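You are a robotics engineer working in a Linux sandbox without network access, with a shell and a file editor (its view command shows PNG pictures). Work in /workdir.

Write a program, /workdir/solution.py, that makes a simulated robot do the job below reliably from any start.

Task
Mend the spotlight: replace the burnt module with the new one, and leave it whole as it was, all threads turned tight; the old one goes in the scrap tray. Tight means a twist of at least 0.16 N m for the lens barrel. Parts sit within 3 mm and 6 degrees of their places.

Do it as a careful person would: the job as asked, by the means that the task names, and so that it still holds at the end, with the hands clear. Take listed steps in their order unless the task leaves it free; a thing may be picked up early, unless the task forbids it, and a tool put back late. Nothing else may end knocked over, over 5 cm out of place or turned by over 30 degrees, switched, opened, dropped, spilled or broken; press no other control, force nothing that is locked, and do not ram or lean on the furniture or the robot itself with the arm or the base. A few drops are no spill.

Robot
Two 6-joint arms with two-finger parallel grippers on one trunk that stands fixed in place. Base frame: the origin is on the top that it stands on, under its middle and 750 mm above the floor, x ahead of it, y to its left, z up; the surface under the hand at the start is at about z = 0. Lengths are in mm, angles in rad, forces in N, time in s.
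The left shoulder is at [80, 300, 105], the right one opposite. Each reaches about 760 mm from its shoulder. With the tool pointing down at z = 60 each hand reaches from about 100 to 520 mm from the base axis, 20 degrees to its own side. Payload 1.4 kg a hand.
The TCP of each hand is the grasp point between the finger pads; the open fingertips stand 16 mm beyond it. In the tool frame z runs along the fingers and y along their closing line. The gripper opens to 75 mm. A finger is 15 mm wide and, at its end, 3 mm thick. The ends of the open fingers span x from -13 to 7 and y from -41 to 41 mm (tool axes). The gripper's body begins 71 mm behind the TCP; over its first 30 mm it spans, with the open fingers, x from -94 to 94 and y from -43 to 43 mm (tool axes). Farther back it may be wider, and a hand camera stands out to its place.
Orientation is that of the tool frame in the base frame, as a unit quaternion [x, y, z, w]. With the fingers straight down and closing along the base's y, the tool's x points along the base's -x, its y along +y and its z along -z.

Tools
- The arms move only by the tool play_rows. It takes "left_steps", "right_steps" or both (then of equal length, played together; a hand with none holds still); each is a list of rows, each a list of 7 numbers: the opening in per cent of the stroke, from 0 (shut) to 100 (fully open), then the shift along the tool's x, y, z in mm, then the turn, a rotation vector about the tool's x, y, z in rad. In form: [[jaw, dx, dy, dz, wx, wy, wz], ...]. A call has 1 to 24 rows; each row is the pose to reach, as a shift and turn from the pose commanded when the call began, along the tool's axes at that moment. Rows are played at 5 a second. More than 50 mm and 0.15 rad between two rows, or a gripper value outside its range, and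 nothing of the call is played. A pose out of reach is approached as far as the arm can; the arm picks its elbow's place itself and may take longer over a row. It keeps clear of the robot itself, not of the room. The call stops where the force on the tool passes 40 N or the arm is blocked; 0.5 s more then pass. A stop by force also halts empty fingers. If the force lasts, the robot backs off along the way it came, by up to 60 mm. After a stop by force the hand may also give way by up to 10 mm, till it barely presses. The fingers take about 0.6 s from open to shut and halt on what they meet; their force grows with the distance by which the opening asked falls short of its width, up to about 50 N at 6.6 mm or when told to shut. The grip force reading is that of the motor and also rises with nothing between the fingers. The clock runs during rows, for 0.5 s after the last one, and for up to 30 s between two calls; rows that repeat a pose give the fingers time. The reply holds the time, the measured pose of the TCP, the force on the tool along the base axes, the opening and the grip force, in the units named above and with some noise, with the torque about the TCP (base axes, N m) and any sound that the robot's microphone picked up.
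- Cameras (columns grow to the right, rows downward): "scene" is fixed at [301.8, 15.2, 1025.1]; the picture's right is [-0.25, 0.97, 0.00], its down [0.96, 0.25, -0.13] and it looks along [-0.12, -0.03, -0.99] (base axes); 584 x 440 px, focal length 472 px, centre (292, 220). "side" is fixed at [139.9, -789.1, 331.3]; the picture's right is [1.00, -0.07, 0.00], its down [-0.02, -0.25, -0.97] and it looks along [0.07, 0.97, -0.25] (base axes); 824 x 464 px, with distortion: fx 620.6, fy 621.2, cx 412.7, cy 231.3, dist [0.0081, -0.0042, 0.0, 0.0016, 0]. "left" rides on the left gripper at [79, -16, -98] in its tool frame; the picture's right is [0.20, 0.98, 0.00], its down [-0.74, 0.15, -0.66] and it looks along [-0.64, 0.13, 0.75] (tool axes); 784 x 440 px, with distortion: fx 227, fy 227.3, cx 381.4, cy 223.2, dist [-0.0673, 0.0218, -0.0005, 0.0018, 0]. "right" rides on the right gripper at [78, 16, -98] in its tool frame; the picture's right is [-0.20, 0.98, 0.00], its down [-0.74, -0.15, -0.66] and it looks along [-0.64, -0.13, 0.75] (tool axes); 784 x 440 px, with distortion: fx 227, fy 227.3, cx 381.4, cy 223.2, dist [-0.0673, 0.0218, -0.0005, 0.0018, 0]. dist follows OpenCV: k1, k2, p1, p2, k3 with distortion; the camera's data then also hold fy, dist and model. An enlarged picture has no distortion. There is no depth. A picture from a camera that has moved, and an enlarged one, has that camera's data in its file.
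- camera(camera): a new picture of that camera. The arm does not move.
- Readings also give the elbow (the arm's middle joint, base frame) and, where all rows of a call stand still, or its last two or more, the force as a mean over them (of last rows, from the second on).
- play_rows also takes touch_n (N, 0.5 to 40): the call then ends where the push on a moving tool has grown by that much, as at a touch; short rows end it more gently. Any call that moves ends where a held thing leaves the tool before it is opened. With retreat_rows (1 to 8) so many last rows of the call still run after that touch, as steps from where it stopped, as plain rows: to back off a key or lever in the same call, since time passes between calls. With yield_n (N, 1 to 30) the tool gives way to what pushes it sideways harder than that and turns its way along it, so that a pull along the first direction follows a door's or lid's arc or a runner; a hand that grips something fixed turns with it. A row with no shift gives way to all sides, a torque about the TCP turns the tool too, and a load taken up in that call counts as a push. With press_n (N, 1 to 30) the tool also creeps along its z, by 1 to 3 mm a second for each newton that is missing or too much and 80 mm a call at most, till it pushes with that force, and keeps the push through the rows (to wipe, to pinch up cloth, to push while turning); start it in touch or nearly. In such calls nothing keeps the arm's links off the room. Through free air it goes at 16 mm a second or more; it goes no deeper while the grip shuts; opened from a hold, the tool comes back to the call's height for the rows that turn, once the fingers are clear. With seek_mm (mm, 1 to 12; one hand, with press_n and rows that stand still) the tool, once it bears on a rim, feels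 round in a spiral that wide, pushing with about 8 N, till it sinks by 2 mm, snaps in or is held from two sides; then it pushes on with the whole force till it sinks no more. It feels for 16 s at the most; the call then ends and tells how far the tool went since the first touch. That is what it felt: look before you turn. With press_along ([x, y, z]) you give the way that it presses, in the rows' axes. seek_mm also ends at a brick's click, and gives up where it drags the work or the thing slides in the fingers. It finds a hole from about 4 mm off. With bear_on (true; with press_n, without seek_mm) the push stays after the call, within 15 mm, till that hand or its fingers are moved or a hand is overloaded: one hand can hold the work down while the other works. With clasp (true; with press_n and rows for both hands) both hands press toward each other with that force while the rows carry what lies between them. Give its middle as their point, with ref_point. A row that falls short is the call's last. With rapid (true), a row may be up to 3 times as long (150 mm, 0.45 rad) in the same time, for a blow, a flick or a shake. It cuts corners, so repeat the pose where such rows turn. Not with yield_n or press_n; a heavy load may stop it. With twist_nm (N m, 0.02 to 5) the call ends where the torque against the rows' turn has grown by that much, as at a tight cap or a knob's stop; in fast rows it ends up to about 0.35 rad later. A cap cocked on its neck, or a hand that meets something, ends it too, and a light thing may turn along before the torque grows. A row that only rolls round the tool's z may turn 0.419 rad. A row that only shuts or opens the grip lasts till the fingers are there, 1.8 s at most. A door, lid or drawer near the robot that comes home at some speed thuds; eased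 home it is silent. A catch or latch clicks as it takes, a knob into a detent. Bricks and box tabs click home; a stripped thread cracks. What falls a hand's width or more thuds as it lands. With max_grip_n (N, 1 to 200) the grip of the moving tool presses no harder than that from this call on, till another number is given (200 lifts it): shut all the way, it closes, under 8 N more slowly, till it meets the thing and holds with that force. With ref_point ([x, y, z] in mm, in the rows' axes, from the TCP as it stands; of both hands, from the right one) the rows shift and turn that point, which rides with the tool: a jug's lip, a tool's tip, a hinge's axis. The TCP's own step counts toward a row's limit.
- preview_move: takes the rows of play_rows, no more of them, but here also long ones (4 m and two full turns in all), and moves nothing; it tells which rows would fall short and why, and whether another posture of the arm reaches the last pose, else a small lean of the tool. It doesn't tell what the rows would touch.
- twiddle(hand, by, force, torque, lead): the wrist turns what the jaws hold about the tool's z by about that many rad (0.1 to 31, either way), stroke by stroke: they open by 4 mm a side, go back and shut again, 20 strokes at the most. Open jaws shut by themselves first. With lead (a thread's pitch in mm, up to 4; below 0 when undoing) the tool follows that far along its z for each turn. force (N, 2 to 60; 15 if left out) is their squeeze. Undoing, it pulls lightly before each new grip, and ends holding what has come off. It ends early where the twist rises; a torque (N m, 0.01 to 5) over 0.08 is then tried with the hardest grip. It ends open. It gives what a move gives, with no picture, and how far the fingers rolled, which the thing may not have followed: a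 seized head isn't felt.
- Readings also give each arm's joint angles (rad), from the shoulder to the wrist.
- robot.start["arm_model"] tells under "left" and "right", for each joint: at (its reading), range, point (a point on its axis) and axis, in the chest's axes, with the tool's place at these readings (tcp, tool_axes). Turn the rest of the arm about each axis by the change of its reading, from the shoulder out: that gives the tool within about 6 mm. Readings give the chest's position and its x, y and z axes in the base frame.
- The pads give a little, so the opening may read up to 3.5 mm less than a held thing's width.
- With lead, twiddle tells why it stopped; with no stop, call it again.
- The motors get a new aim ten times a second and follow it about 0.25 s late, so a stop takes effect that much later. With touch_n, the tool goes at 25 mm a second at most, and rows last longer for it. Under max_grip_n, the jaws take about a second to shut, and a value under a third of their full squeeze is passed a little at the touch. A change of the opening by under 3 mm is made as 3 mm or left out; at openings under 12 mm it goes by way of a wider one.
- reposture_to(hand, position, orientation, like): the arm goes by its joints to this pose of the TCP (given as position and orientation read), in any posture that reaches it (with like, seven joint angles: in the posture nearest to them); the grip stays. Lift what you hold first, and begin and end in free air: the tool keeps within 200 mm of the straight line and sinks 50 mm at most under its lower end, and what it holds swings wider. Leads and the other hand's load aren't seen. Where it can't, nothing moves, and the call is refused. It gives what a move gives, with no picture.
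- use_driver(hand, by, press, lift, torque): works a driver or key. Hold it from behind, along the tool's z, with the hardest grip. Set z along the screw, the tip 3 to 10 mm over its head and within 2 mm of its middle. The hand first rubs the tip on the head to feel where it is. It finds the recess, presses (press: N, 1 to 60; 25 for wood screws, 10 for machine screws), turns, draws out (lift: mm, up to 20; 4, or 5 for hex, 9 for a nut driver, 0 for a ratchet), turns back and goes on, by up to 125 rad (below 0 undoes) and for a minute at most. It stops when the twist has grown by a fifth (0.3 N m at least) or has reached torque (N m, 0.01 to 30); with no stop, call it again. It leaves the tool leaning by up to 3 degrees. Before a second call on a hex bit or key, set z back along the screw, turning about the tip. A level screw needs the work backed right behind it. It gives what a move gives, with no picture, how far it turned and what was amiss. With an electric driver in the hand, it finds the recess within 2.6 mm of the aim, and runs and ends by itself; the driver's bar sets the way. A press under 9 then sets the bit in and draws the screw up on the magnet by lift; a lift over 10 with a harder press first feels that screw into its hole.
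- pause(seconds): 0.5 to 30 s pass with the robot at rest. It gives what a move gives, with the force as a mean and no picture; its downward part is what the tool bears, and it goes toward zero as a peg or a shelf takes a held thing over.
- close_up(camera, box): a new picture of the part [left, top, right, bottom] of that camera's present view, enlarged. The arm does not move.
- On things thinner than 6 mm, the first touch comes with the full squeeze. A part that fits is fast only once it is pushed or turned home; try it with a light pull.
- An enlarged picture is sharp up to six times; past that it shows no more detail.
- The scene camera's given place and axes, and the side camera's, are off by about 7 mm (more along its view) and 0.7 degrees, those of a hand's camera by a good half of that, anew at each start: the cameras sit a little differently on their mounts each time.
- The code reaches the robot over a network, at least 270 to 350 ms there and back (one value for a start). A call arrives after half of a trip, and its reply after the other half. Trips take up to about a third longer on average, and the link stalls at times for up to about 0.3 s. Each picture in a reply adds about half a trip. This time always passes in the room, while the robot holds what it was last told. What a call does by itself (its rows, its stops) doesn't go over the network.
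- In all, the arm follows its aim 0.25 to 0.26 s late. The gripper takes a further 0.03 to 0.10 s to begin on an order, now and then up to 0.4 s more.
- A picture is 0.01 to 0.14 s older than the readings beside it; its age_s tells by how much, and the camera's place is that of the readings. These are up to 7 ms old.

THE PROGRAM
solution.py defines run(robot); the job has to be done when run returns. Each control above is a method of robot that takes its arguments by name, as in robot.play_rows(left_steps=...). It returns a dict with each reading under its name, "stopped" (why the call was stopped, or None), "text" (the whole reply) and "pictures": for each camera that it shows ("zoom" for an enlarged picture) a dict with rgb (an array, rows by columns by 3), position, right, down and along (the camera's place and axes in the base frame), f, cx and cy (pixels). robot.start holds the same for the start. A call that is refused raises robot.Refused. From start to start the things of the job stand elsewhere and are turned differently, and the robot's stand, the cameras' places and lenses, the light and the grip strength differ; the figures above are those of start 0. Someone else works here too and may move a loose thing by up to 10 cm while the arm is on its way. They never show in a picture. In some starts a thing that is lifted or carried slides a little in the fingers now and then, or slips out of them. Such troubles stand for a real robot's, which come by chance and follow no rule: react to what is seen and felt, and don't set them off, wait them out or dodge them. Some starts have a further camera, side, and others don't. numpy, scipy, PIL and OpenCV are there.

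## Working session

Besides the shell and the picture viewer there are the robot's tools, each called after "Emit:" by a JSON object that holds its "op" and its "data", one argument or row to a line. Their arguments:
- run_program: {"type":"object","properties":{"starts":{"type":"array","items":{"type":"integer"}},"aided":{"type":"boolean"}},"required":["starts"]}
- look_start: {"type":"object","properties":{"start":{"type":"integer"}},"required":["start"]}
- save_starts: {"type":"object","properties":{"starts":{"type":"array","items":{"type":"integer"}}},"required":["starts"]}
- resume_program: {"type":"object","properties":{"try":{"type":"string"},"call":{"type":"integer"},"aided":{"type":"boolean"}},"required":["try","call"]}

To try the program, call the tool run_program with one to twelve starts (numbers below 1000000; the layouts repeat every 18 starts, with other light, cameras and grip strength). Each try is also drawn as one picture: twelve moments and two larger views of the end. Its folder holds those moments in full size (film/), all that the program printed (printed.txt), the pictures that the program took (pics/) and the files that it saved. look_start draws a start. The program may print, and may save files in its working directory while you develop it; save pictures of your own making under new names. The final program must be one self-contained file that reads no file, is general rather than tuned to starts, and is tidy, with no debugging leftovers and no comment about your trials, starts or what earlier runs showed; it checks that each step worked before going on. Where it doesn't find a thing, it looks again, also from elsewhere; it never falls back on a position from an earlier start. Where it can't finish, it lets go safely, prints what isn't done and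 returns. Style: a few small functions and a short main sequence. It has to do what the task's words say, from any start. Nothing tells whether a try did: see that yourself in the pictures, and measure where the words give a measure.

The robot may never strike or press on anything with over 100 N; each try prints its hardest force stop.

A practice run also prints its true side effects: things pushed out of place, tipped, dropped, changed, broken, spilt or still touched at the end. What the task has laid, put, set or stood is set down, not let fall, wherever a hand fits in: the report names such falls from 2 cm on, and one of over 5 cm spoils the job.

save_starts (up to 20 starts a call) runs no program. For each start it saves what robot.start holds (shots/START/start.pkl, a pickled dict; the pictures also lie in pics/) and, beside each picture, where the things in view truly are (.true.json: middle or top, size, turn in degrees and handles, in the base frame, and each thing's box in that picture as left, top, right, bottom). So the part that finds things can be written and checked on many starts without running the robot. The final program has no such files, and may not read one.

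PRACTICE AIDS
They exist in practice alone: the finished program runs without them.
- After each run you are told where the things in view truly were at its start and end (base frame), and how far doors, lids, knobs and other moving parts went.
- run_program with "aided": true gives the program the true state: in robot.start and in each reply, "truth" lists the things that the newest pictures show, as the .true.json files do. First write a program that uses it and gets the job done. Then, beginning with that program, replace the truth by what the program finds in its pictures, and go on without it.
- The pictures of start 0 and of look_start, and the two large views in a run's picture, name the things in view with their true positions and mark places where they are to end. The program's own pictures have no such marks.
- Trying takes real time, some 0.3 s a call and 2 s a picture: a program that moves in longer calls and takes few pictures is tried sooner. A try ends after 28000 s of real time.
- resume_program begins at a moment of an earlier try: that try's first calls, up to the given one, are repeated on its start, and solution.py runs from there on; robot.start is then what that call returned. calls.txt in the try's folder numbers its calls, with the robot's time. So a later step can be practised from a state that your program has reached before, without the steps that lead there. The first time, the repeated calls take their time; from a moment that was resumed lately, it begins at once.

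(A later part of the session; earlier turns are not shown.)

```bash
cd /workdir && ls && wc -l src/*.py && cat build.sh && cat src/a_geom.py src/b_edges.py
```

```text
__pycache__
build.sh
e5.py
ed.py
geo.py
kin.py
lib1.py
models.py
mont.py
old
pics
runs
s1.py
s2.py
s3.py
s4.py
s5.py
s6.py
s7.py
s8.py
shots
solution.py
src
start0
t8.py
tools.py
trk.py
v
x1.py
x2.py
   72 src/a_geom.py
  236 src/b_edges.py
  197 src/c_arm.py
  246 src/d_bench.py
  319 src/e_job.py
   38 src/z_dev.py
 1108 total
#!/bin/bash
# build.sh dev|final
cd /workdir
if [ "$1" = final ]; then cat src/[a-y]_*.py | grep -v '#DEV' > solution.py; else cat src/*.py > solution.py; fi
python3 -m py_compile solution.py && wc -l solution.py
"""Mend the spotlight: swap its burnt module for the new one and close it tight again.

The scene camera gives rough places. Exact places come from the hand cameras, by fitting each
thing's edges to an enlarged picture; the same fits correct the arms' own pose readings.
Lengths are in mm, angles in rad, forces in N. A pose is a 4 x 4 matrix.
"""
from contextlib import suppress

import cv2
import numpy as np
from numpy.linalg import inv, norm
from scipy.spatial.transform import Rotation

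UP = np.array([0.0, 0.0, 1.0])
FLIP = np.diag([-1.0, 1.0, -1.0])    # the tool's axes with the fingers straight down
NECK_TOP, PIN_TOP = 74.0, 81.0       # heights on the spotlight's body
THREAD_TOP = 68.0                    # where the barrel rests before its thread takes
PIN_OFFSET = 14.5                    # the pins and the modules' holes, from the axis
PITCH = 2.0                          # of the barrel's thread
TIGHT = 0.35                         # N m as read: the 0.16 asked for, and ample for joint friction
FINGER_REACH = 17.5                  # how far a leaning fingertip hangs below the TCP


class Trouble(Exception):
    """A step did not work."""


# ---------------------------------------------------------------- poses

def pose(rotation=np.eye(3), position=(0, 0, 0)):
    return np.vstack([np.c_[rotation, np.asarray(position, float)], [0, 0, 0, 1]])


def rot(vector):
    return Rotation.from_rotvec(vector).as_matrix()


def upright(position, yaw=0.0):
    return pose(rot(yaw * UP), position)


def yaw_of(T):
    return np.arctan2(-T[0, 1], T[1, 1])


def at_height(T, z):
    return pose(T[:3, :3], [T[0, 3], T[1, 3], z])


def apply(T, points):
    return np.asarray(points, float) @ T[:3, :3].T + T[:3, 3]


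def gap(A, B):
    """The shift and the turn, along the base axes, that take pose B to pose A."""
    return np.r_[A[:3, 3] - B[:3, 3], Rotation.from_matrix(A[:3, :3] @ B[:3, :3].T).as_rotvec()]


def nudge(T, change):
    return pose(rot(change[3:]) @ T[:3, :3], T[:3, 3] + change[:3])


def wrap(angle, period=2 * np.pi):
    return (angle + period / 2) % period - period / 2


def hand_pose(point, heading, lean):
    """The tool with a point between its fingertips; they lean toward the heading."""
    facing = rot(heading * UP)
    return pose(facing @ rot([0, -lean, 0]) @ FLIP, point - 2.5 * facing[:, 0])


# ---------------------------------------------------------------- what the things look like
# A shape lists the edges seen from an eye, in the thing's own frame. Each row holds a point, the
# tangent, the outward direction and the colour step from outside to inside (zeros: any step).

BRIGHT = np.full(3, 1 / 3)
DARK, ANY = -BRIGHT, np.zeros(3)
NOT_GREEN, YELLOW = np.array([1.0, -1, 0]), np.array([0.4, 0.1, -0.5])


def edge(points, *directions):
    return np.hstack([points] + [np.broadcast_to(d, points.shape) for d in directions])


def rim(radius, z, step=ANY, n=60, x=0.0):
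    angle = np.linspace(0, 2 * np.pi, n, endpoint=False)
    out = np.c_[np.cos(angle), np.sin(angle), 0 * angle]
    return edge(out * radius + [x, 0, z], np.cross(UP, out), out, step)


def near(edges, eye, least=0.1):
    """Those edges that face the eye."""
    sight = eye - edges[:, :3]
    return edges[(sight * edges[:, 6:9]).sum(1) > least * norm(sight[:, :2], axis=1)]


def far(edges, eye):
    return edges[((eye - edges[:, :3]) * edges[:, 6:9]).sum(1) < 0]


def flanks(eye, radius, low, high, step=ANY, n=8, x=0.0):
    """The two outlines of an upright cylinder."""
    middle = np.arctan2(eye[1], eye[0] - x)
    half = np.arccos(min(1, radius / np.hypot(eye[0] - x, eye[1])))
    outs = [rot((middle + side * half) * UP)[:, 0] for side in (-1, 1)]
    line = np.linspace([x, 0, low], [x, 0, high], n)
    return np.vstack([edge(line + radius * out, UP, out, step) for out in outs])


def hidden(points, eye, radius, low, high):
    """Which points an upright cylinder at the origin hides from the eye."""
    sight = eye - points
    ends = (np.array([[low], [high]]) - points[:, 2]) / (sight[:, 2] + 1e-9)
    first, last = np.maximum(ends.min(0), 0), np.minimum(ends.max(0), 1)
    nearest = -(points[:, :2] * sight[:, :2]).sum(1) / ((sight[:, :2] ** 2).sum(1) + 1e-9)
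    passing = points[:, :2] + np.clip(nearest, first, last)[:, None] * sight[:, :2]
    return (first < last) & (norm(passing, axis=1) < radius)


def past(edges, eye, *cylinder):
    return edges[~hidden(edges[:, :3], eye, *cylinder)]


def plate_shape(eye):
    """The far sides of the foot plate, whose upper edges are rounded."""
    edges = []
    for quarter in range(4):
        out, along = rot(quarter * np.pi / 2 * UP)[:, :2].T
        centre = 60.5 * out + 21.3 * UP
        normal = np.cross(eye - centre, along)
        normal *= np.sign(normal @ out) / norm(normal)
        if eye @ out < 65:
            line = np.linspace(-56 * along, 56 * along, 25)
            edges.append(edge(centre + 4.5 * normal + line, along, normal, NOT_GREEN))
    return past(np.vstack(edges), eye, 40, 22, 63)


def body_shape(eye):
    flange = [far(rim(37.6, 61.9, BRIGHT, 96), eye), near(rim(37.85, 61.5, ANY, 96), eye, 0.2),
              near(rim(37.85, 57, ANY, 96), eye, 0.3)]
    neck = [near(rim(21, NECK_TOP), eye, 0), near(rim(21.95, NECK_TOP - 1), eye, 0)]
    return np.vstack([past(np.vstack([plate_shape(eye)] + flange), eye, 23, 63, 75)] + neck)


def pins_shape(eye):
    return np.vstack([flanks(eye, 1.6, NECK_TOP + 1, PIN_TOP - 2, YELLOW, 8, x)
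                      for x in (-PIN_OFFSET, PIN_OFFSET)])


def holes_shape(eye):
    holes = [rim(2.1, 11, DARK, 16, x) for x in (-PIN_OFFSET, PIN_OFFSET)]
    return past(np.vstack(holes), eye, 10.6, 11.2, 17.5)


def module_shape(eye, top, diode):
    return np.vstack([near(rim(19, 0), eye), flanks(eye, 19, 2, 9, ANY, 6),
                      past(rim(19, 11, top), eye, 10.6, 11.2, 17.5), holes_shape(eye),
                      near(rim(10, 16, ANY, 40), eye, 0), rim(7.45, 17, diode, 40)])


def new_shape(eye):
    return module_shape(eye, BRIGHT, YELLOW)


def burnt_shape(eye):
    return module_shape(eye, ANY, ANY)


def cup_shape(eye):
    return np.vstack([near(rim(20, 0), eye), flanks(eye, 20, 2, 20), rim(20, 22.2, BRIGHT)])


def barrel_shape(eye):
    wall = [near(rim(27, 0, DARK), eye), flanks(eye, 27, 4, 23, DARK), flanks(eye, 27.5, 33, 50, DARK)]
    lip = [near(rim(26.55, 58.1, BRIGHT), eye), far(rim(26.55, 58.1), eye),
           near(rim(22.6, 58.1, BRIGHT), eye, 0.4), far(rim(22.6, 58.1, DARK), eye)]
    return np.vstack(wall + lip + [near(rim(21.7, 55.2, BRIGHT), -eye, 0.5)])


def fingers_shape(opening):
    lines = [([7, 0, 16], [-3.55, 0, 16], [0, -1, 0]), ([-3.55, 0, 16], [-17.2, 0, 0], [0, -1, 0]),
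             ([7, 0, 16], [7.8, 3, 16], UP), ([7.85, 2.8, 15], [7.8, 6.4, -5], [0, 1, 0])]
    one = np.vstack([edge(np.linspace(a, b, 14)[2:-2] + [0, opening / 2, 0],
                          np.subtract(b, a) / norm(np.subtract(b, a)), out, DARK)
                     for a, b, out in lines])
    return np.vstack([one, one * np.r_[np.tile([1, -1, 1], 3), 1, 1, 1]])


# ---------------------------------------------------------------- fitting a shape to a picture

WIDTHS = (16, 10, 6, 4, 3, 2, 2)    # pixels within which a fit seeks its edges, round by round


class Shot:
    """A picture without distortion. Poses that are fitted to it are in its camera's frame."""

    def __init__(self, picture):
        self.image = cv2.GaussianBlur(picture["rgb"].astype(np.float32), (0, 0), 0.8)
        self.size = np.array(self.image.shape[1::-1])
        self.f, self.centre = picture["f"], np.array([picture["cx"], picture["cy"]]) - 0.5
        axes = np.array([picture["right"], picture["down"], picture["along"]]).T
        self.pose = pose(Rotation.from_matrix(axes).as_matrix(), picture["position"])
        self.rgb = picture["rgb"]  #DEV

    def pixels(self, points):
        return points[..., :2] / points[..., 2:] * self.f + self.centre

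    def sample(self, pixels, blur=0):
        image = cv2.GaussianBlur(self.image, (0, 0), blur) if blur else self.image
        return cv2.remap(image, pixels.astype(np.float32), None, cv2.INTER_LINEAR,
                         borderMode=cv2.BORDER_REPLICATE)

    def outline(self, T, shape, screens):
        """The shape's edges that show past the screens, with their pixels and normals."""
        edges = shape(inv(T)[:3, 3])
        points = apply(T, edges[:, :3])
        pixels = self.pixels(points)
        shown = (points[:, 2] > 20) & ((pixels > 3) & (pixels < self.size - 4)).all(1)
        for place, *cylinder in screens:
            shown &= ~hidden(apply(inv(place), points), inv(place)[:3, 3], *cylinder)
        edges, pixels = edges[shown], pixels[shown]
        along, out = (self.pixels(apply(T, edges[:, :3] + 0.1 * edges[:, k:k + 3])) - pixels
                      for k in (3, 6))
        normals = along[:, ::-1] * [1, -1] / (norm(along, axis=1)[:, None] + 1e-9)
        return edges, pixels, normals * np.sign((out * normals).sum(1))[:, None]

    def steps(self, edges, pixels, normals, width):
        """How far along each normal the likeliest colour step lies, and how clear it is."""
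        offsets = np.arange(-width - 1.5, width + 1.6, 0.5)
        line = pixels[:, None] + offsets[:, None] * normals[:, None]
        profile = sum(self.sample(line + k * normals[:, None, ::-1] * [1, -1])
                      for k in (-1.5, 0, 1.5)) / 3
        step = contrast(profile[:, :-4] - profile[:, 4:], edges[:, None, 9:])
        before, here, after, offsets = step[:, :-2], step[:, 1:-1], step[:, 2:], offsets[3:-3]
        peak = (here >= before) & (here > after) & (here > 3)
        score = peak * np.sqrt(np.clip(here, 0, 40)) * np.exp(-0.7 * (offsets / width) ** 2)
        best = np.arange(len(edges)), score.argmax(1)
        fraction = 0.25 * (before - after) / np.minimum(before - 2 * here + after, -1e-6)
        return (offsets + fraction * peak)[best], (peak * np.minimum(here / 12, 1))[best]

    def guesses(self, T, shape, span, screens=()):
        """T swung about the camera, by up to span rad, to the places where its edges match best."""
        edges, pixels, normals = self.outline(T, shape, screens)
        if len(edges) < 10:
            return
        stride = max(2.0, span * self.f / 20)
        shifts = stride * np.mgrid[-20:21, -20:21].reshape(2, -1).T
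        inner, outer, left, right = (
            self.sample(pixels + shifts[:, None] + stride * way, 0.6 * stride)
            for way in (-normals, normals, normals[:, ::-1] * [1, -1], normals[:, ::-1] * [-1, 1]))
        score = contrast(inner - outer, edges[:, 9:]) - contrast(left - right, ANY)
        score = np.clip(score, 0, 15).mean(1)
        for _ in range(3):
            shift = shifts[score.argmax()]
            score[norm(shifts - shift, axis=1) < 3.5 * stride] = 0
            old, new = (np.r_[(pixels.mean(0) + s - self.centre) / self.f, 1] for s in (0, shift))
            yield pose(rot(np.cross(old / norm(old), new / norm(new)))) @ T

    def find(self, T, shape, span, screens):
        """The best fit within span rad of T, or somewhat nearer or farther."""
        best, share = self.fit(T, shape, screens), lambda fit: fit[1]
        for scale in (1, 0.95, 1.05, 0.89, 1.12):
            for reach, widths in ((span, WIDTHS), (0.02, WIDTHS[2:])):
                if best[1] > 0.82:
                    return best
                start = T if widths is WIDTHS else best[0]
                guesses = self.guesses(pose(start[:3, :3], scale * start[:3, 3]), shape, reach, screens)
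                best = max([best] + [self.fit(guess, shape, screens, widths) for guess in guesses], key=share)
        return best

    def spin(self, T, shape, angles):
        """Turn T about its axis by that angle at which small marks stand out most."""
        def match(T):
            edges = shape(inv(T)[:3, 3])
            inner, outer = (self.sample(self.pixels(apply(T, edges[:, :3] + k * edges[:, 6:9]))[None])
                            for k in (-1.0, 1.0))
            return contrast(inner - outer, edges[:, 9:]).mean()
        return max((T @ upright(0 * UP, angle) for angle in angles), key=match)

    def fit(self, T, shape, screens=(), widths=WIDTHS, sway=0.1):
        """Draw T onto the picture's edges; also give the share of its edges that were met."""
        first, stiffness = T, 1 / np.repeat([15.0, sway], 3) ** 2
        for width in widths:
            edges, pixels, normals = self.outline(T, shape, screens)
            if len(edges) < 10:
                return first, 0.0
            offsets, clear = self.steps(edges, pixels, normals, width)
            found, scale = pixels + offsets[:, None] * normals, max(0.6, width / 4)
            for _ in range(4):
                points = apply(T, edges[:, :3])
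                miss = ((found - self.pixels(points)) * normals).sum(1)
                slope = np.c_[normals, -(normals * points[:, :2]).sum(1) / points[:, 2]]
                slope = slope * self.f / points[:, 2:] @ T[:3, :3]
                J = np.c_[slope, np.cross(edges[:, :3], slope)]
                weight = clear / (2 * scale * (1 + (miss / scale) ** 2)) ** 2
                change = np.linalg.solve(
                    J.T @ (J * weight[:, None]) + np.diag(stiffness),
                    J.T @ (weight * miss) + stiffness * gap(inv(T) @ first, pose()))
                T = T @ nudge(pose(), change)
        dev_fit(self, T, found - normals * miss[:, None], (clear > 0.3) & (abs(miss) < 1.2))  #DEV
        return T, np.sum((clear > 0.3) & (abs(miss) < 1.2)) / max(len(edges), 60)


def contrast(difference, step):
    return np.where(step.any(-1), (difference * step).sum(-1), norm(difference, axis=-1) / 1.7)
```

```bash
cd /workdir && cat src/c_arm.py src/d_bench.py
```

```text
# ---------------------------------------------------------------- the arms

class Arm:
    """One arm with its hand camera. Its soft joints make the pose reading inexact, so a Kalman
    filter keeps six joint offsets and a local pose offset, taught by what the camera sees."""

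    JOINTS = [0, 1, 3, 4, 5, 6]

    def __init__(self, robot, side):
        self.robot, self.side = robot, side
        model, chest = robot.start["arm_model"][side], robot.start["chest position"]
        self.zero, self.limits, self.axes, points = (
            np.array(model[key])[self.JOINTS] for key in ("at", "range", "axis", "point"))
        self.points = points + chest
        self.tool = pose(Rotation.from_matrix(np.array(model["tool_axes"]).T).as_matrix(),
                         np.add(model["tcp"], chest))
        upper, fore = np.diff(self.points[1:4], axis=0)
        straight = self.zero[2] - np.arccos(upper @ fore / norm(upper) / norm(fore))
        self.limits[2, 0] = straight + 0.35
        self.note(robot.start)
        self.command, self.jaw, self.calibrated = self.reading, 100.0, False
        self.lens = robot.start["pictures"][side]
        self.mount = inv(self.reading) @ Shot(self.lens).pose
        self.forget()

    def note(self, reply):
        get = lambda name: reply[f"{self.side}_{name}"]
        self.reading = pose(Rotation.from_quat(get("orientation")).as_matrix(), get("position"))
        self.angles = np.array(get("joint angles"))[self.JOINTS]
        self.opening, self.twist = get("opening"), get("moment")[2]
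        self.reply, self.force = reply, get("force")  #DEV

    def forward(self, angles):
        """The tool's pose and its Jacobian."""
        T, points, axes = pose(), [], []
        for axis, point, R in zip(self.axes, self.points, rot(self.axes * (angles - self.zero)[:, None])):
            points.append(apply(T, point))
            axes.append(T[:3, :3] @ axis)
            T = T @ pose(R, point - R @ point)
        T = T @ self.tool
        return T, np.c_[np.cross(axes, T[:3, 3] - points), axes].T

    def solve(self, goal):
        """Joint angles that reach the goal, or None."""
        angles, scale = self.zero.copy(), np.repeat([1 / 300, 1], 3)
        angles[0] = self.bearing(goal)
        for _ in range(16):
            T, J = self.forward(angles)
            miss, J = gap(goal, T) * scale, J * scale[:, None]
            if abs(miss).max() < 1e-3:
                return angles
            change = np.linalg.solve(J.T @ J + 1e-4 * np.eye(6), J.T @ miss)
            angles += change * min(1, 0.5 / abs(change).max())
        return None

    def margin(self, goal):
        """How far the joints stay from their limits, and the camera from the shoulder."""
        angles = self.solve(goal)
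        if angles is None:
            return -1.0
        room = (norm(apply(goal, self.mount[:3, 3]) - self.points[1]) - 85) / 100
        return min(room, *(angles - self.limits[:, 0]), *(self.limits[:, 1] - angles))

    def bearing(self, T):
        return np.arctan2(T[1, 3] - self.points[0, 1], T[0, 3] - self.points[0, 0])

    def polar(self, T):
        """Bearing, radius and height from the arm's foot; heading from the bearing, dip, roll."""
        bearing = self.bearing(T)
        angles = Rotation.from_matrix(rot(-bearing * UP) @ T[:3, :3] @ FLIP).as_euler("ZYX")
        return np.r_[bearing, norm(T[:2, 3] - self.points[0, :2]), T[2, 3], angles]

    def from_polar(self, values):
        bearing, radius, z, *angles = values
        return (upright(self.points[0] * [1, 1, 0], bearing)
                @ pose(Rotation.from_euler("ZYX", angles).as_matrix() @ FLIP, [radius, 0, z]))

    def forget(self):
        self.offsets, self.taught_at = np.zeros(12), self.angles
        self.doubt = np.diag(np.r_[np.full(6, 0.02), 15, 15, 3, 0.01, 0.01, 0.03] ** 2)

    def effect(self, angles):
        return np.c_[self.forward(angles)[1], np.eye(6)]

    def where(self):
        return nudge(self.reading, self.effect(self.angles) @ self.offsets)

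    def aim(self, goal):
        """The reading at which the tool is truly at the goal."""
        angles = self.solve(goal)
        return nudge(goal, -self.effect(self.angles if angles is None else angles) @ self.offsets)

    def learn(self, true_pose):
        moved = min(1, 2 * norm(self.angles - self.taught_at)) + 0.05
        self.doubt[6:, 6:] += np.diag(np.repeat([2, 0.006], 3) ** 2) * moved
        H, noise = self.effect(self.angles), np.diag(np.repeat([0.1, 0.003], 3) ** 2)
        gain = self.doubt @ H.T @ inv(H @ self.doubt @ H.T + noise)
        self.offsets = self.offsets + gain @ gap(true_pose, self.where())
        self.doubt, self.taught_at = self.doubt - gain @ H @ self.doubt, self.angles

    def play(self, commands, **options):
        """Run through commanded poses; tell whether a touch or a twist ended the move."""
        for k in range(0, len(commands), 24):
            batch = commands[k:k + 24]
            rows = [[self.jaw, *gap(inv(self.command) @ T, pose()).tolist()] for T in batch]
            reply = self.robot.play_rows(**{f"{self.side}_steps": rows}, **options)
            self.note(reply)
            dev_play(self, batch, options)  #DEV
            self.command = self.reading
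            if reply["stopped"] and options:
                return True
            if reply["stopped"] or "out of reach" in reply["text"]:
                raise Trouble(f"the {self.side} arm did not get where it was sent")
            self.command = batch[-1]
        return False

    def line(self, start, end, step=35):
        a, b = self.polar(start), self.polar(end)
        way, spin = norm((b - a)[:3] * [max(a[1], b[1]), 1, 1]), abs(b - a)[[0, 3, 4, 5]].sum()
        count = int(max(way / step, spin / 0.12)) + 1
        return [self.from_polar(values) for values in np.linspace(a, b, count + 1)[1:]]

    def shift(self, change, step=15, **options):
        """Move the command by a change, so that the joints keep the lag that they have."""
        end = nudge(self.command, np.pad(change, (0, 6 - len(change))))
        return self.play(self.line(self.command, end, step) + [end], **options)

    def settle(self, change):
        """Shift from above, with each joint coming from its usual side: then its lag repeats."""
        end, J = nudge(self.command, change), self.forward(self.angles)[1]
        rising = np.linalg.solve(J, np.r_[UP, 0, 0, 0])
        above = nudge(end, J @ (8 * rising + np.where(rising > -1e-4, 0.02, -0.02)))
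        self.play(self.line(self.command, above) + [above] + self.line(above, end, 4) + [end])

    def travel(self, goal, height):
        """Rise, swing round at the nearer radius, clear of what stands farther out, and sink."""
        a, b = self.polar(self.where()), self.polar(goal)
        stops = np.array([a, a, b, b])
        stops[:, 2] = np.maximum(height, stops[:, 2] * [1, 0, 0, 1])
        stops[1:3, 1] = np.clip(stops[1:3, 1], 230, max(230, min(a[1], b[1])))
        if norm(goal[:2, 3] - self.where()[:2, 3]) < 60:
            stops = stops[[0, 3]]
        commands = [self.command]
        for stop in [self.aim(self.from_polar(values)) for values in stops]:
            while self.margin(stop) < 0.03 and stop[2, 3] > height - 50:
                stop[2, 3] -= 5
            commands += self.line(commands[-1], stop)
        commands += self.line(commands[-1], self.aim(goal))
        self.play(commands[1:] + commands[-1:])

    def open(self, width=75):
        self.jaw = min(100.0, width / 0.75)
        self.play([self.command] * 2)

    def shut(self, force):
        self.jaw = 0.0
        self.play([self.command] * 2, max_grip_n=force)

    def holds(self, part):
        return abs(self.opening + 1 - 2 * part.radius) < 3.5

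    def picture(self, points, border=10):
        """An enlarged picture of the given points."""
        camera = self.where() @ self.mount
        seen = apply(inv(camera), points)
        pixels = seen[:, :2] / np.maximum(seen[:, 2:], 20) * self.lens["f"]
        pixels += [self.lens["cx"], self.lens["cy"]]
        size = np.array(self.lens["rgb"].shape[1::-1])
        low = np.clip(pixels.min(0) - border, 0, size - 40)
        box = np.r_[low, np.clip(pixels.max(0) + border, low + 40, size)].astype(int).tolist()
        reply = self.robot.close_up(camera=self.side, box=box)
        shot = Shot(reply["pictures"]["zoom"])
        shot.pose = camera
        dev_shot(self, shot, reply)  #DEV
        return shot

    def finger_screens(self):
        """Cylinders round the fingers, in the camera's frame."""
        return [(inv(self.mount) @ upright([x, side * (self.opening / 2 + y), 0]), radius, -70, top)
                for side in (-1, 1) for x, y, radius, top in ((2, 3, 7, 17), (-4, 10, 15, 0))]

    def calibrate(self):
        """Find where the camera really sits, from the open fingers in its picture."""
        edges = fingers_shape(self.opening)
        shot, fits = self.picture(apply(self.where(), edges[:, :3]), 22), []
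        for depth in (-12, -6, 0, 6, 12):
            T = upright(depth * UP) @ inv(self.mount)
            T = pose(T[:3, :3], next(shot.guesses(T, lambda eye: edges, 0.1), T)[:3, 3])
            fits.append(shot.fit(T, lambda eye: edges, sway=0.002))
        T, share = max(fits, key=lambda fit: fit[1])
        dev_draw(T)  #DEV
        dev('mount', self.side, inv(T)[:3, 3], [round(f[1], 2) for f in fits])  #DEV
        self.calibrated = share > 0.7
        if self.calibrated:
            self.mount = inv(T)


# ---------------------------------------------------------------- the table from above

CELL = 2.0
GRID = np.mgrid[0:640:CELL, -480:480:CELL, 0:1].reshape(3, 320, 480).transpose(1, 2, 0)
TABLE = np.array([78.0, 113.0, 98.0])


def top_view(shot, z):
    """The picture laid onto a level grid, with its colours matched to the table's."""
    points = apply(inv(shot.pose), GRID + z * UP)
    pixels = shot.pixels(points)
    view = shot.sample(pixels) + 1
    view[(points[..., 2] < 20) | ((pixels < 0) | (pixels > shot.size)).any(-1)] = 0
    green = (view[..., 1] > 1.15 * view[..., 0]) & (view[..., 1] > view[..., 2])
    return view * TABLE / np.median(view[green], axis=0) if green.any() else view


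def is_green(view):
    return (view[..., 1] > 1.22 * view[..., 0]) & (view[..., 1] > view[..., 2])


def is_table(view):
    """Green, and about as bright as the table round it: the shiny cup mirrors the colour."""
    level = np.where(is_green(view), view[..., 1], TABLE[1]).clip(1, 255).astype(np.uint8)
    return is_green(view) & (abs(np.log(level / cv2.medianBlur(level, 41))) < 0.3)


def is_tray(view):
    return (view[..., 0] > 1.45 * view[..., 1]) & (view[..., 2] > 0.75 * view[..., 1])


def distance_to(T):
    return norm(GRID[..., :2] - T[:2, 3], axis=-1)


def square_reach(points, T):
    """How far points lie from the middle of a square at pose T, measured along its sides."""
    return abs(apply(inv(T), points)[..., :2]).max(-1)


def cell_of(T):
    return tuple(np.clip((T[:2, 3] - GRID[0, 0, :2]) // CELL, 0, [319, 479]).astype(int))


def best_place(score):
    return GRID[np.unravel_index(score.argmax(), score.shape)]


def room_in(mask):
    return CELL * cv2.distanceTransform(np.pad(mask, 1).astype(np.uint8), cv2.DIST_L2, 5)[1:-1, 1:-1]


def filled(mask, cells):
    return cv2.morphologyEx(mask.astype(np.uint8), cv2.MORPH_CLOSE, np.ones((cells, cells))) > 0


def mean_over(image, mask):
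    return cv2.filter2D(image.astype(np.float32), -1, (mask / mask.sum()).astype(np.float32))


def find_body(shot):
    """The spotlight's foot: a dark square with bare table all round."""
    view, patch, found = top_view(shot, 15), GRID[:111, :111] - GRID[55, 55], []
    bare = is_green(view)
    dark = ~bare & ~is_tray(view) & (view.max(-1) < 110) & (view[..., 2] < 1.5 * view[..., 0])
    for yaw in np.radians(np.arange(0, 90, 3)):
        reach = square_reach(patch, upright(0 * UP, yaw))
        score = (mean_over(dark, (reach > 48) & (reach < 66))
                 * mean_over(bare, (reach > 66) & (reach < 78)))
        found.append((score.max(), upright(best_place(score), yaw)))
    score, T = max(found, key=lambda item: item[0])
    dev('find body', score, T[:2, 3])  #DEV
    return T if score > 0.5 else None


def find_tray(shot):
    """The middle of the red tray's floor, whatever lies in it."""
    room = room_in(filled(is_tray(top_view(shot, 24)), 25))
    dev('find tray', room.max(), GRID[room > room.max() - 5].mean(0))  #DEV
    return upright(GRID[room > room.max() - 5].mean(0) + 4 * UP) if room.max() > 40 else None


def find_part(shot, part, taken):
    """A free-standing round patch of the part's size and colour, outside of what is taken."""
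    view = top_view(shot, part.height / 2)
    loose = filled(~is_table(view) & ~is_tray(view), 3) & ~taken
    reach = norm(GRID[:61, :61] - GRID[30, 30], axis=-1) - part.radius
    score = mean_over(loose, reach < 0) - 2 * mean_over(loose, (reach > 10) & (reach < 20))
    score -= norm(np.log((mean_over(view, reach < -3) + 10) / np.add(part.colour, 10)), axis=-1) / 3
    dev('find', part.name, score.max(), best_place(score), mean_over(view, reach < -3)[np.unravel_index(score.argmax(), score.shape)], 'next', score[distance_to(upright(best_place(score))) > 40].max())  #DEV
    return upright(best_place(score)) if score.max() > 0.35 else None


# ---------------------------------------------------------------- the things, and ways to get at them

HEADINGS = np.radians(np.arange(-90, 91, 15))
LEANS = np.radians([20, 30, 10])
HAND_BALLS = np.array([[0, -38, 6, 10], [0, 38, 6, 10], [0, -45, -40, 15], [0, 45, -40, 15],
                       [0, -40, -90, 30], [0, 40, -90, 30], [45, 0, -95, 25], [80, 0, -95, 28]])


class Thing:
    """Its pose is that of the middle of its foot; its seat is that height on the spotlight."""

    def __init__(self, name, shape, radius, height, seat=0.0, grip_z=0.0, grip_n=0, colour=None):
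        self.name, self.shape, self.radius, self.height = name, shape, radius, height
        self.seat, self.grip_z, self.grip_n, self.colour = seat, grip_z, grip_n, colour
        self.hull = np.vstack([rim(radius, z, n=16)[:, :3] for z in (0, height)])
        self.pose = None


class Bench:
    """A part is in the stack on the spotlight, lies loose, or is held by the arm in use."""

    def __init__(self, robot):
        self.robot, self.arms = robot, [Arm(robot, "right"), Arm(robot, "left")]
        self.body = Thing("spotlight", body_shape, 38, 62)
        self.tray = Thing("scrap tray", None, 80, 24)
        self.barrel = Thing("lens barrel", barrel_shape, 27, 58.1, 62, 46, 25, (52, 55, 54))
        self.cup = Thing("reflector cup", cup_shape, 20, 22.2, 85, 22, 8, (60, 68, 64))
        self.burnt = Thing("burnt module", burnt_shape, 19, 17, 74, 19.5, 20, (85, 55, 37))
        self.new = Thing("new module", new_shape, 19, 17, 74, 19.5, 20, (200, 190, 160))
        self.stack, self.loose = [self.burnt, self.cup, self.barrel], [self.new]
        self.arm = self.held = self.grasp = self.lost = None
        self.bare = self.in_tray = self.clutter = None
        self.setbacks, self.chance = 0, np.random.default_rng(0)

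    def top(self):
        """The height of the spotlight as it stands now."""
        return max([PIN_TOP] + [part.seat + part.height for part in self.stack])

    def clear_height(self, part=None):
        """At this height the hand passes over the spotlight, with the part that it may hold."""
        others = [other.seat + other.height for other in self.stack if other is not part]
        below = part.grip_z if part else 0
        return max(max([PIN_TOP] + others) + below, self.top() + FINGER_REACH) + 15

    def rest(self, arm, swing=0.7):
        """Take an arm out to its side, where it hides nothing."""
        goal = arm.from_polar([swing * np.sign(arm.points[0, 1]), 260, 160, 0, -0.05, 0])
        if norm(goal[:3, 3] - arm.where()[:3, 3]) > 40:
            arm.travel(goal, self.clear_height(self.held))

    def locate(self, finder, scene, *arguments):
        """Look for a thing in the scene camera's picture, then through each empty hand's camera."""
        found = finder(scene, *arguments)
        for arm in self.arms:
            if found is None and not (self.held and arm is self.arm):
                inward = -np.sign(arm.points[0, 1])
                arm.travel(arm.from_polar([0.3 * inward, 240, 180, 0.4 * inward, -0.2, 0]), 180)
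                found = finder(arm.picture(GRID[::40, ::40].reshape(-1, 3)), *arguments)
                self.rest(arm)
        return found

    def survey(self):
        """Find all the things anew, and map where the table is free."""
        for arm in self.arms:
            self.rest(arm)
        box = [0, 0, *self.robot.start["pictures"]["scene"]["rgb"].shape[1::-1]]
        scene = Shot(self.robot.close_up(camera="scene", box=box)["pictures"]["zoom"])
        body, self.tray.pose = self.locate(find_body, scene), self.locate(find_tray, scene)
        if body is None or self.tray.pose is None:
            raise Trouble("the spotlight or the tray is not in sight")
        old = self.body.pose
        if old is None or norm(body[:2, 3] - old[:2, 3]) > 6 or abs(wrap(yaw_of(body) - yaw_of(old), np.pi / 2)) > 0.1:
            self.body.pose = body
        view, taken = top_view(scene, 15), square_reach(GRID, body) < 74
        dev_image('survey', view)  #DEV
        for part in sorted(self.loose, key=lambda part: -part.radius):
            part.pose = self.locate(find_part, scene, part, taken)
            if part.pose is not None:
                taken |= distance_to(part.pose) < part.radius + 0.3 * part.height + 4
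            elif part is self.lost:
                self.loose.remove(part)
                self.stack.append(part)
            else:
                raise Trouble(f"the {part.name} is not in sight")
        for part in self.stack:
            part.pose = at_height(self.body.pose, part.seat)
        self.bare, self.in_tray = is_table(view), filled(is_tray(view), 25) & (distance_to(self.tray.pose) < 110)
        self.tray.hull = GRID[::4, ::4][self.in_tray[::4, ::4]] + 28 * UP - self.tray.pose[:3, 3]
        for arm in self.arms:
            taken |= distance_to(upright(arm.points[0])) < 110
        other = ~is_green(view) & ~taken & (room_in(~self.in_tray) > 8)
        self.clutter = GRID[::4, ::4][(room_in(other) > 4)[::4, ::4]] + 300 * UP

    def obstacles(self, place):
        """The upper outlines of all that stands on the table, but for what is at the place."""
        plate = GRID[:66:5, :66:5].reshape(-1, 3) - GRID[0, 0] + [-65, -65, 26]
        others = [thing for thing in [self.body, self.tray] + self.stack + self.loose
                  if norm(thing.pose[:2, 3] - place[:2]) > 30]
        return np.vstack([self.clutter, apply(self.body.pose, plate)]
                         + [apply(thing.pose, thing.hull) for thing in others])

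    def ease(self, arm, point, heading, lean, height):
        """From 1 down to -1: how well the hand can be at the point, and come there from a height."""
        goal, tops = hand_pose(point, heading, lean), self.obstacles(point)
        away = apply(goal, HAND_BALLS[:, :3])[:, None] - tops
        room = (np.maximum(norm(away[..., :2], axis=-1), away[..., 2]) - HAND_BALLS[:, 3:]).min()
        swing = abs(wrap(heading - arm.bearing(goal)))
        if room < 0 or swing > 1.65:
            return -1.0
        reach = min(arm.margin(goal) / 0.3, arm.margin(at_height(goal, height)) / 0.15)
        return max(-1, min(1, room / 15, reach) * (1 - 0.1 * swing))

    def best_heading(self, arm, point, lean, height, headings=None):
        if headings is None:
            headings = arm.bearing(upright(point)) + HEADINGS
        return max((self.ease(arm, point, heading, lean, height), heading) for heading in headings)

    def plan(self, part, target=None, keyed=False):
        """The arm, heading and lean that suit both taking the part and putting it at the target.
        After a setback chance has a say, so that the same way is not tried over and over."""
        height, source, plans = self.clear_height(part), part.pose[:3, 3] + part.grip_z * UP, []
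        for arm in self.arms:
            for cost, lean in zip((0, 0.2, 0.25), LEANS):
                cost += 0.1 * (arm is not self.arm) + norm(source - arm.points[0]) / 1000
                put = 1.0
                if target is not None:
                    point = target[:3, 3] + part.grip_z * UP
                    put = self.best_heading(arm, point, lean, height)[0]
                for heading in arm.bearing(part.pose) + HEADINGS:
                    take = self.ease(arm, source, heading, lean, height)
                    if take <= 0:
                        continue
                    if keyed:
                        turned = heading + yaw_of(target) - yaw_of(part.pose)
                        put = self.best_heading(arm, point, lean, height, (turned, turned + np.pi))[0]
                    luck = 0.1 * self.setbacks * self.chance.random()
                    plans.append((min(take, put if put > 0 else -1) - cost + luck, arm, heading, lean))
        if not plans:
            raise Trouble(f"no hand can get at the {part.name}")
        dev('plan', part.name, [(round(p[0], 2), p[1].side, round(np.degrees(p[2])), round(np.degrees(p[3]))) for p in sorted(plans, key=lambda p: -p[0])[:3]])  #DEV
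        return max(plans, key=lambda plan: plan[0])[1:]

    def free_spot(self, arms):
        """A place on the bare table, well clear of everything and easy for the arms."""
        free = self.bare.copy()
        for part in self.loose:
            free &= distance_to(part.pose) > part.radius + 10
        stretch = np.max([abs(distance_to(upright(arm.points[0])) - 320) for arm in arms], axis=0)
        score = np.minimum(room_in(free), 85) - 0.5 * np.maximum(stretch - 70, 0)
        score -= 0.08 * distance_to(self.body.pose) + 100 * (GRID[..., 0] < 170)
        return upright(best_place(score))
```

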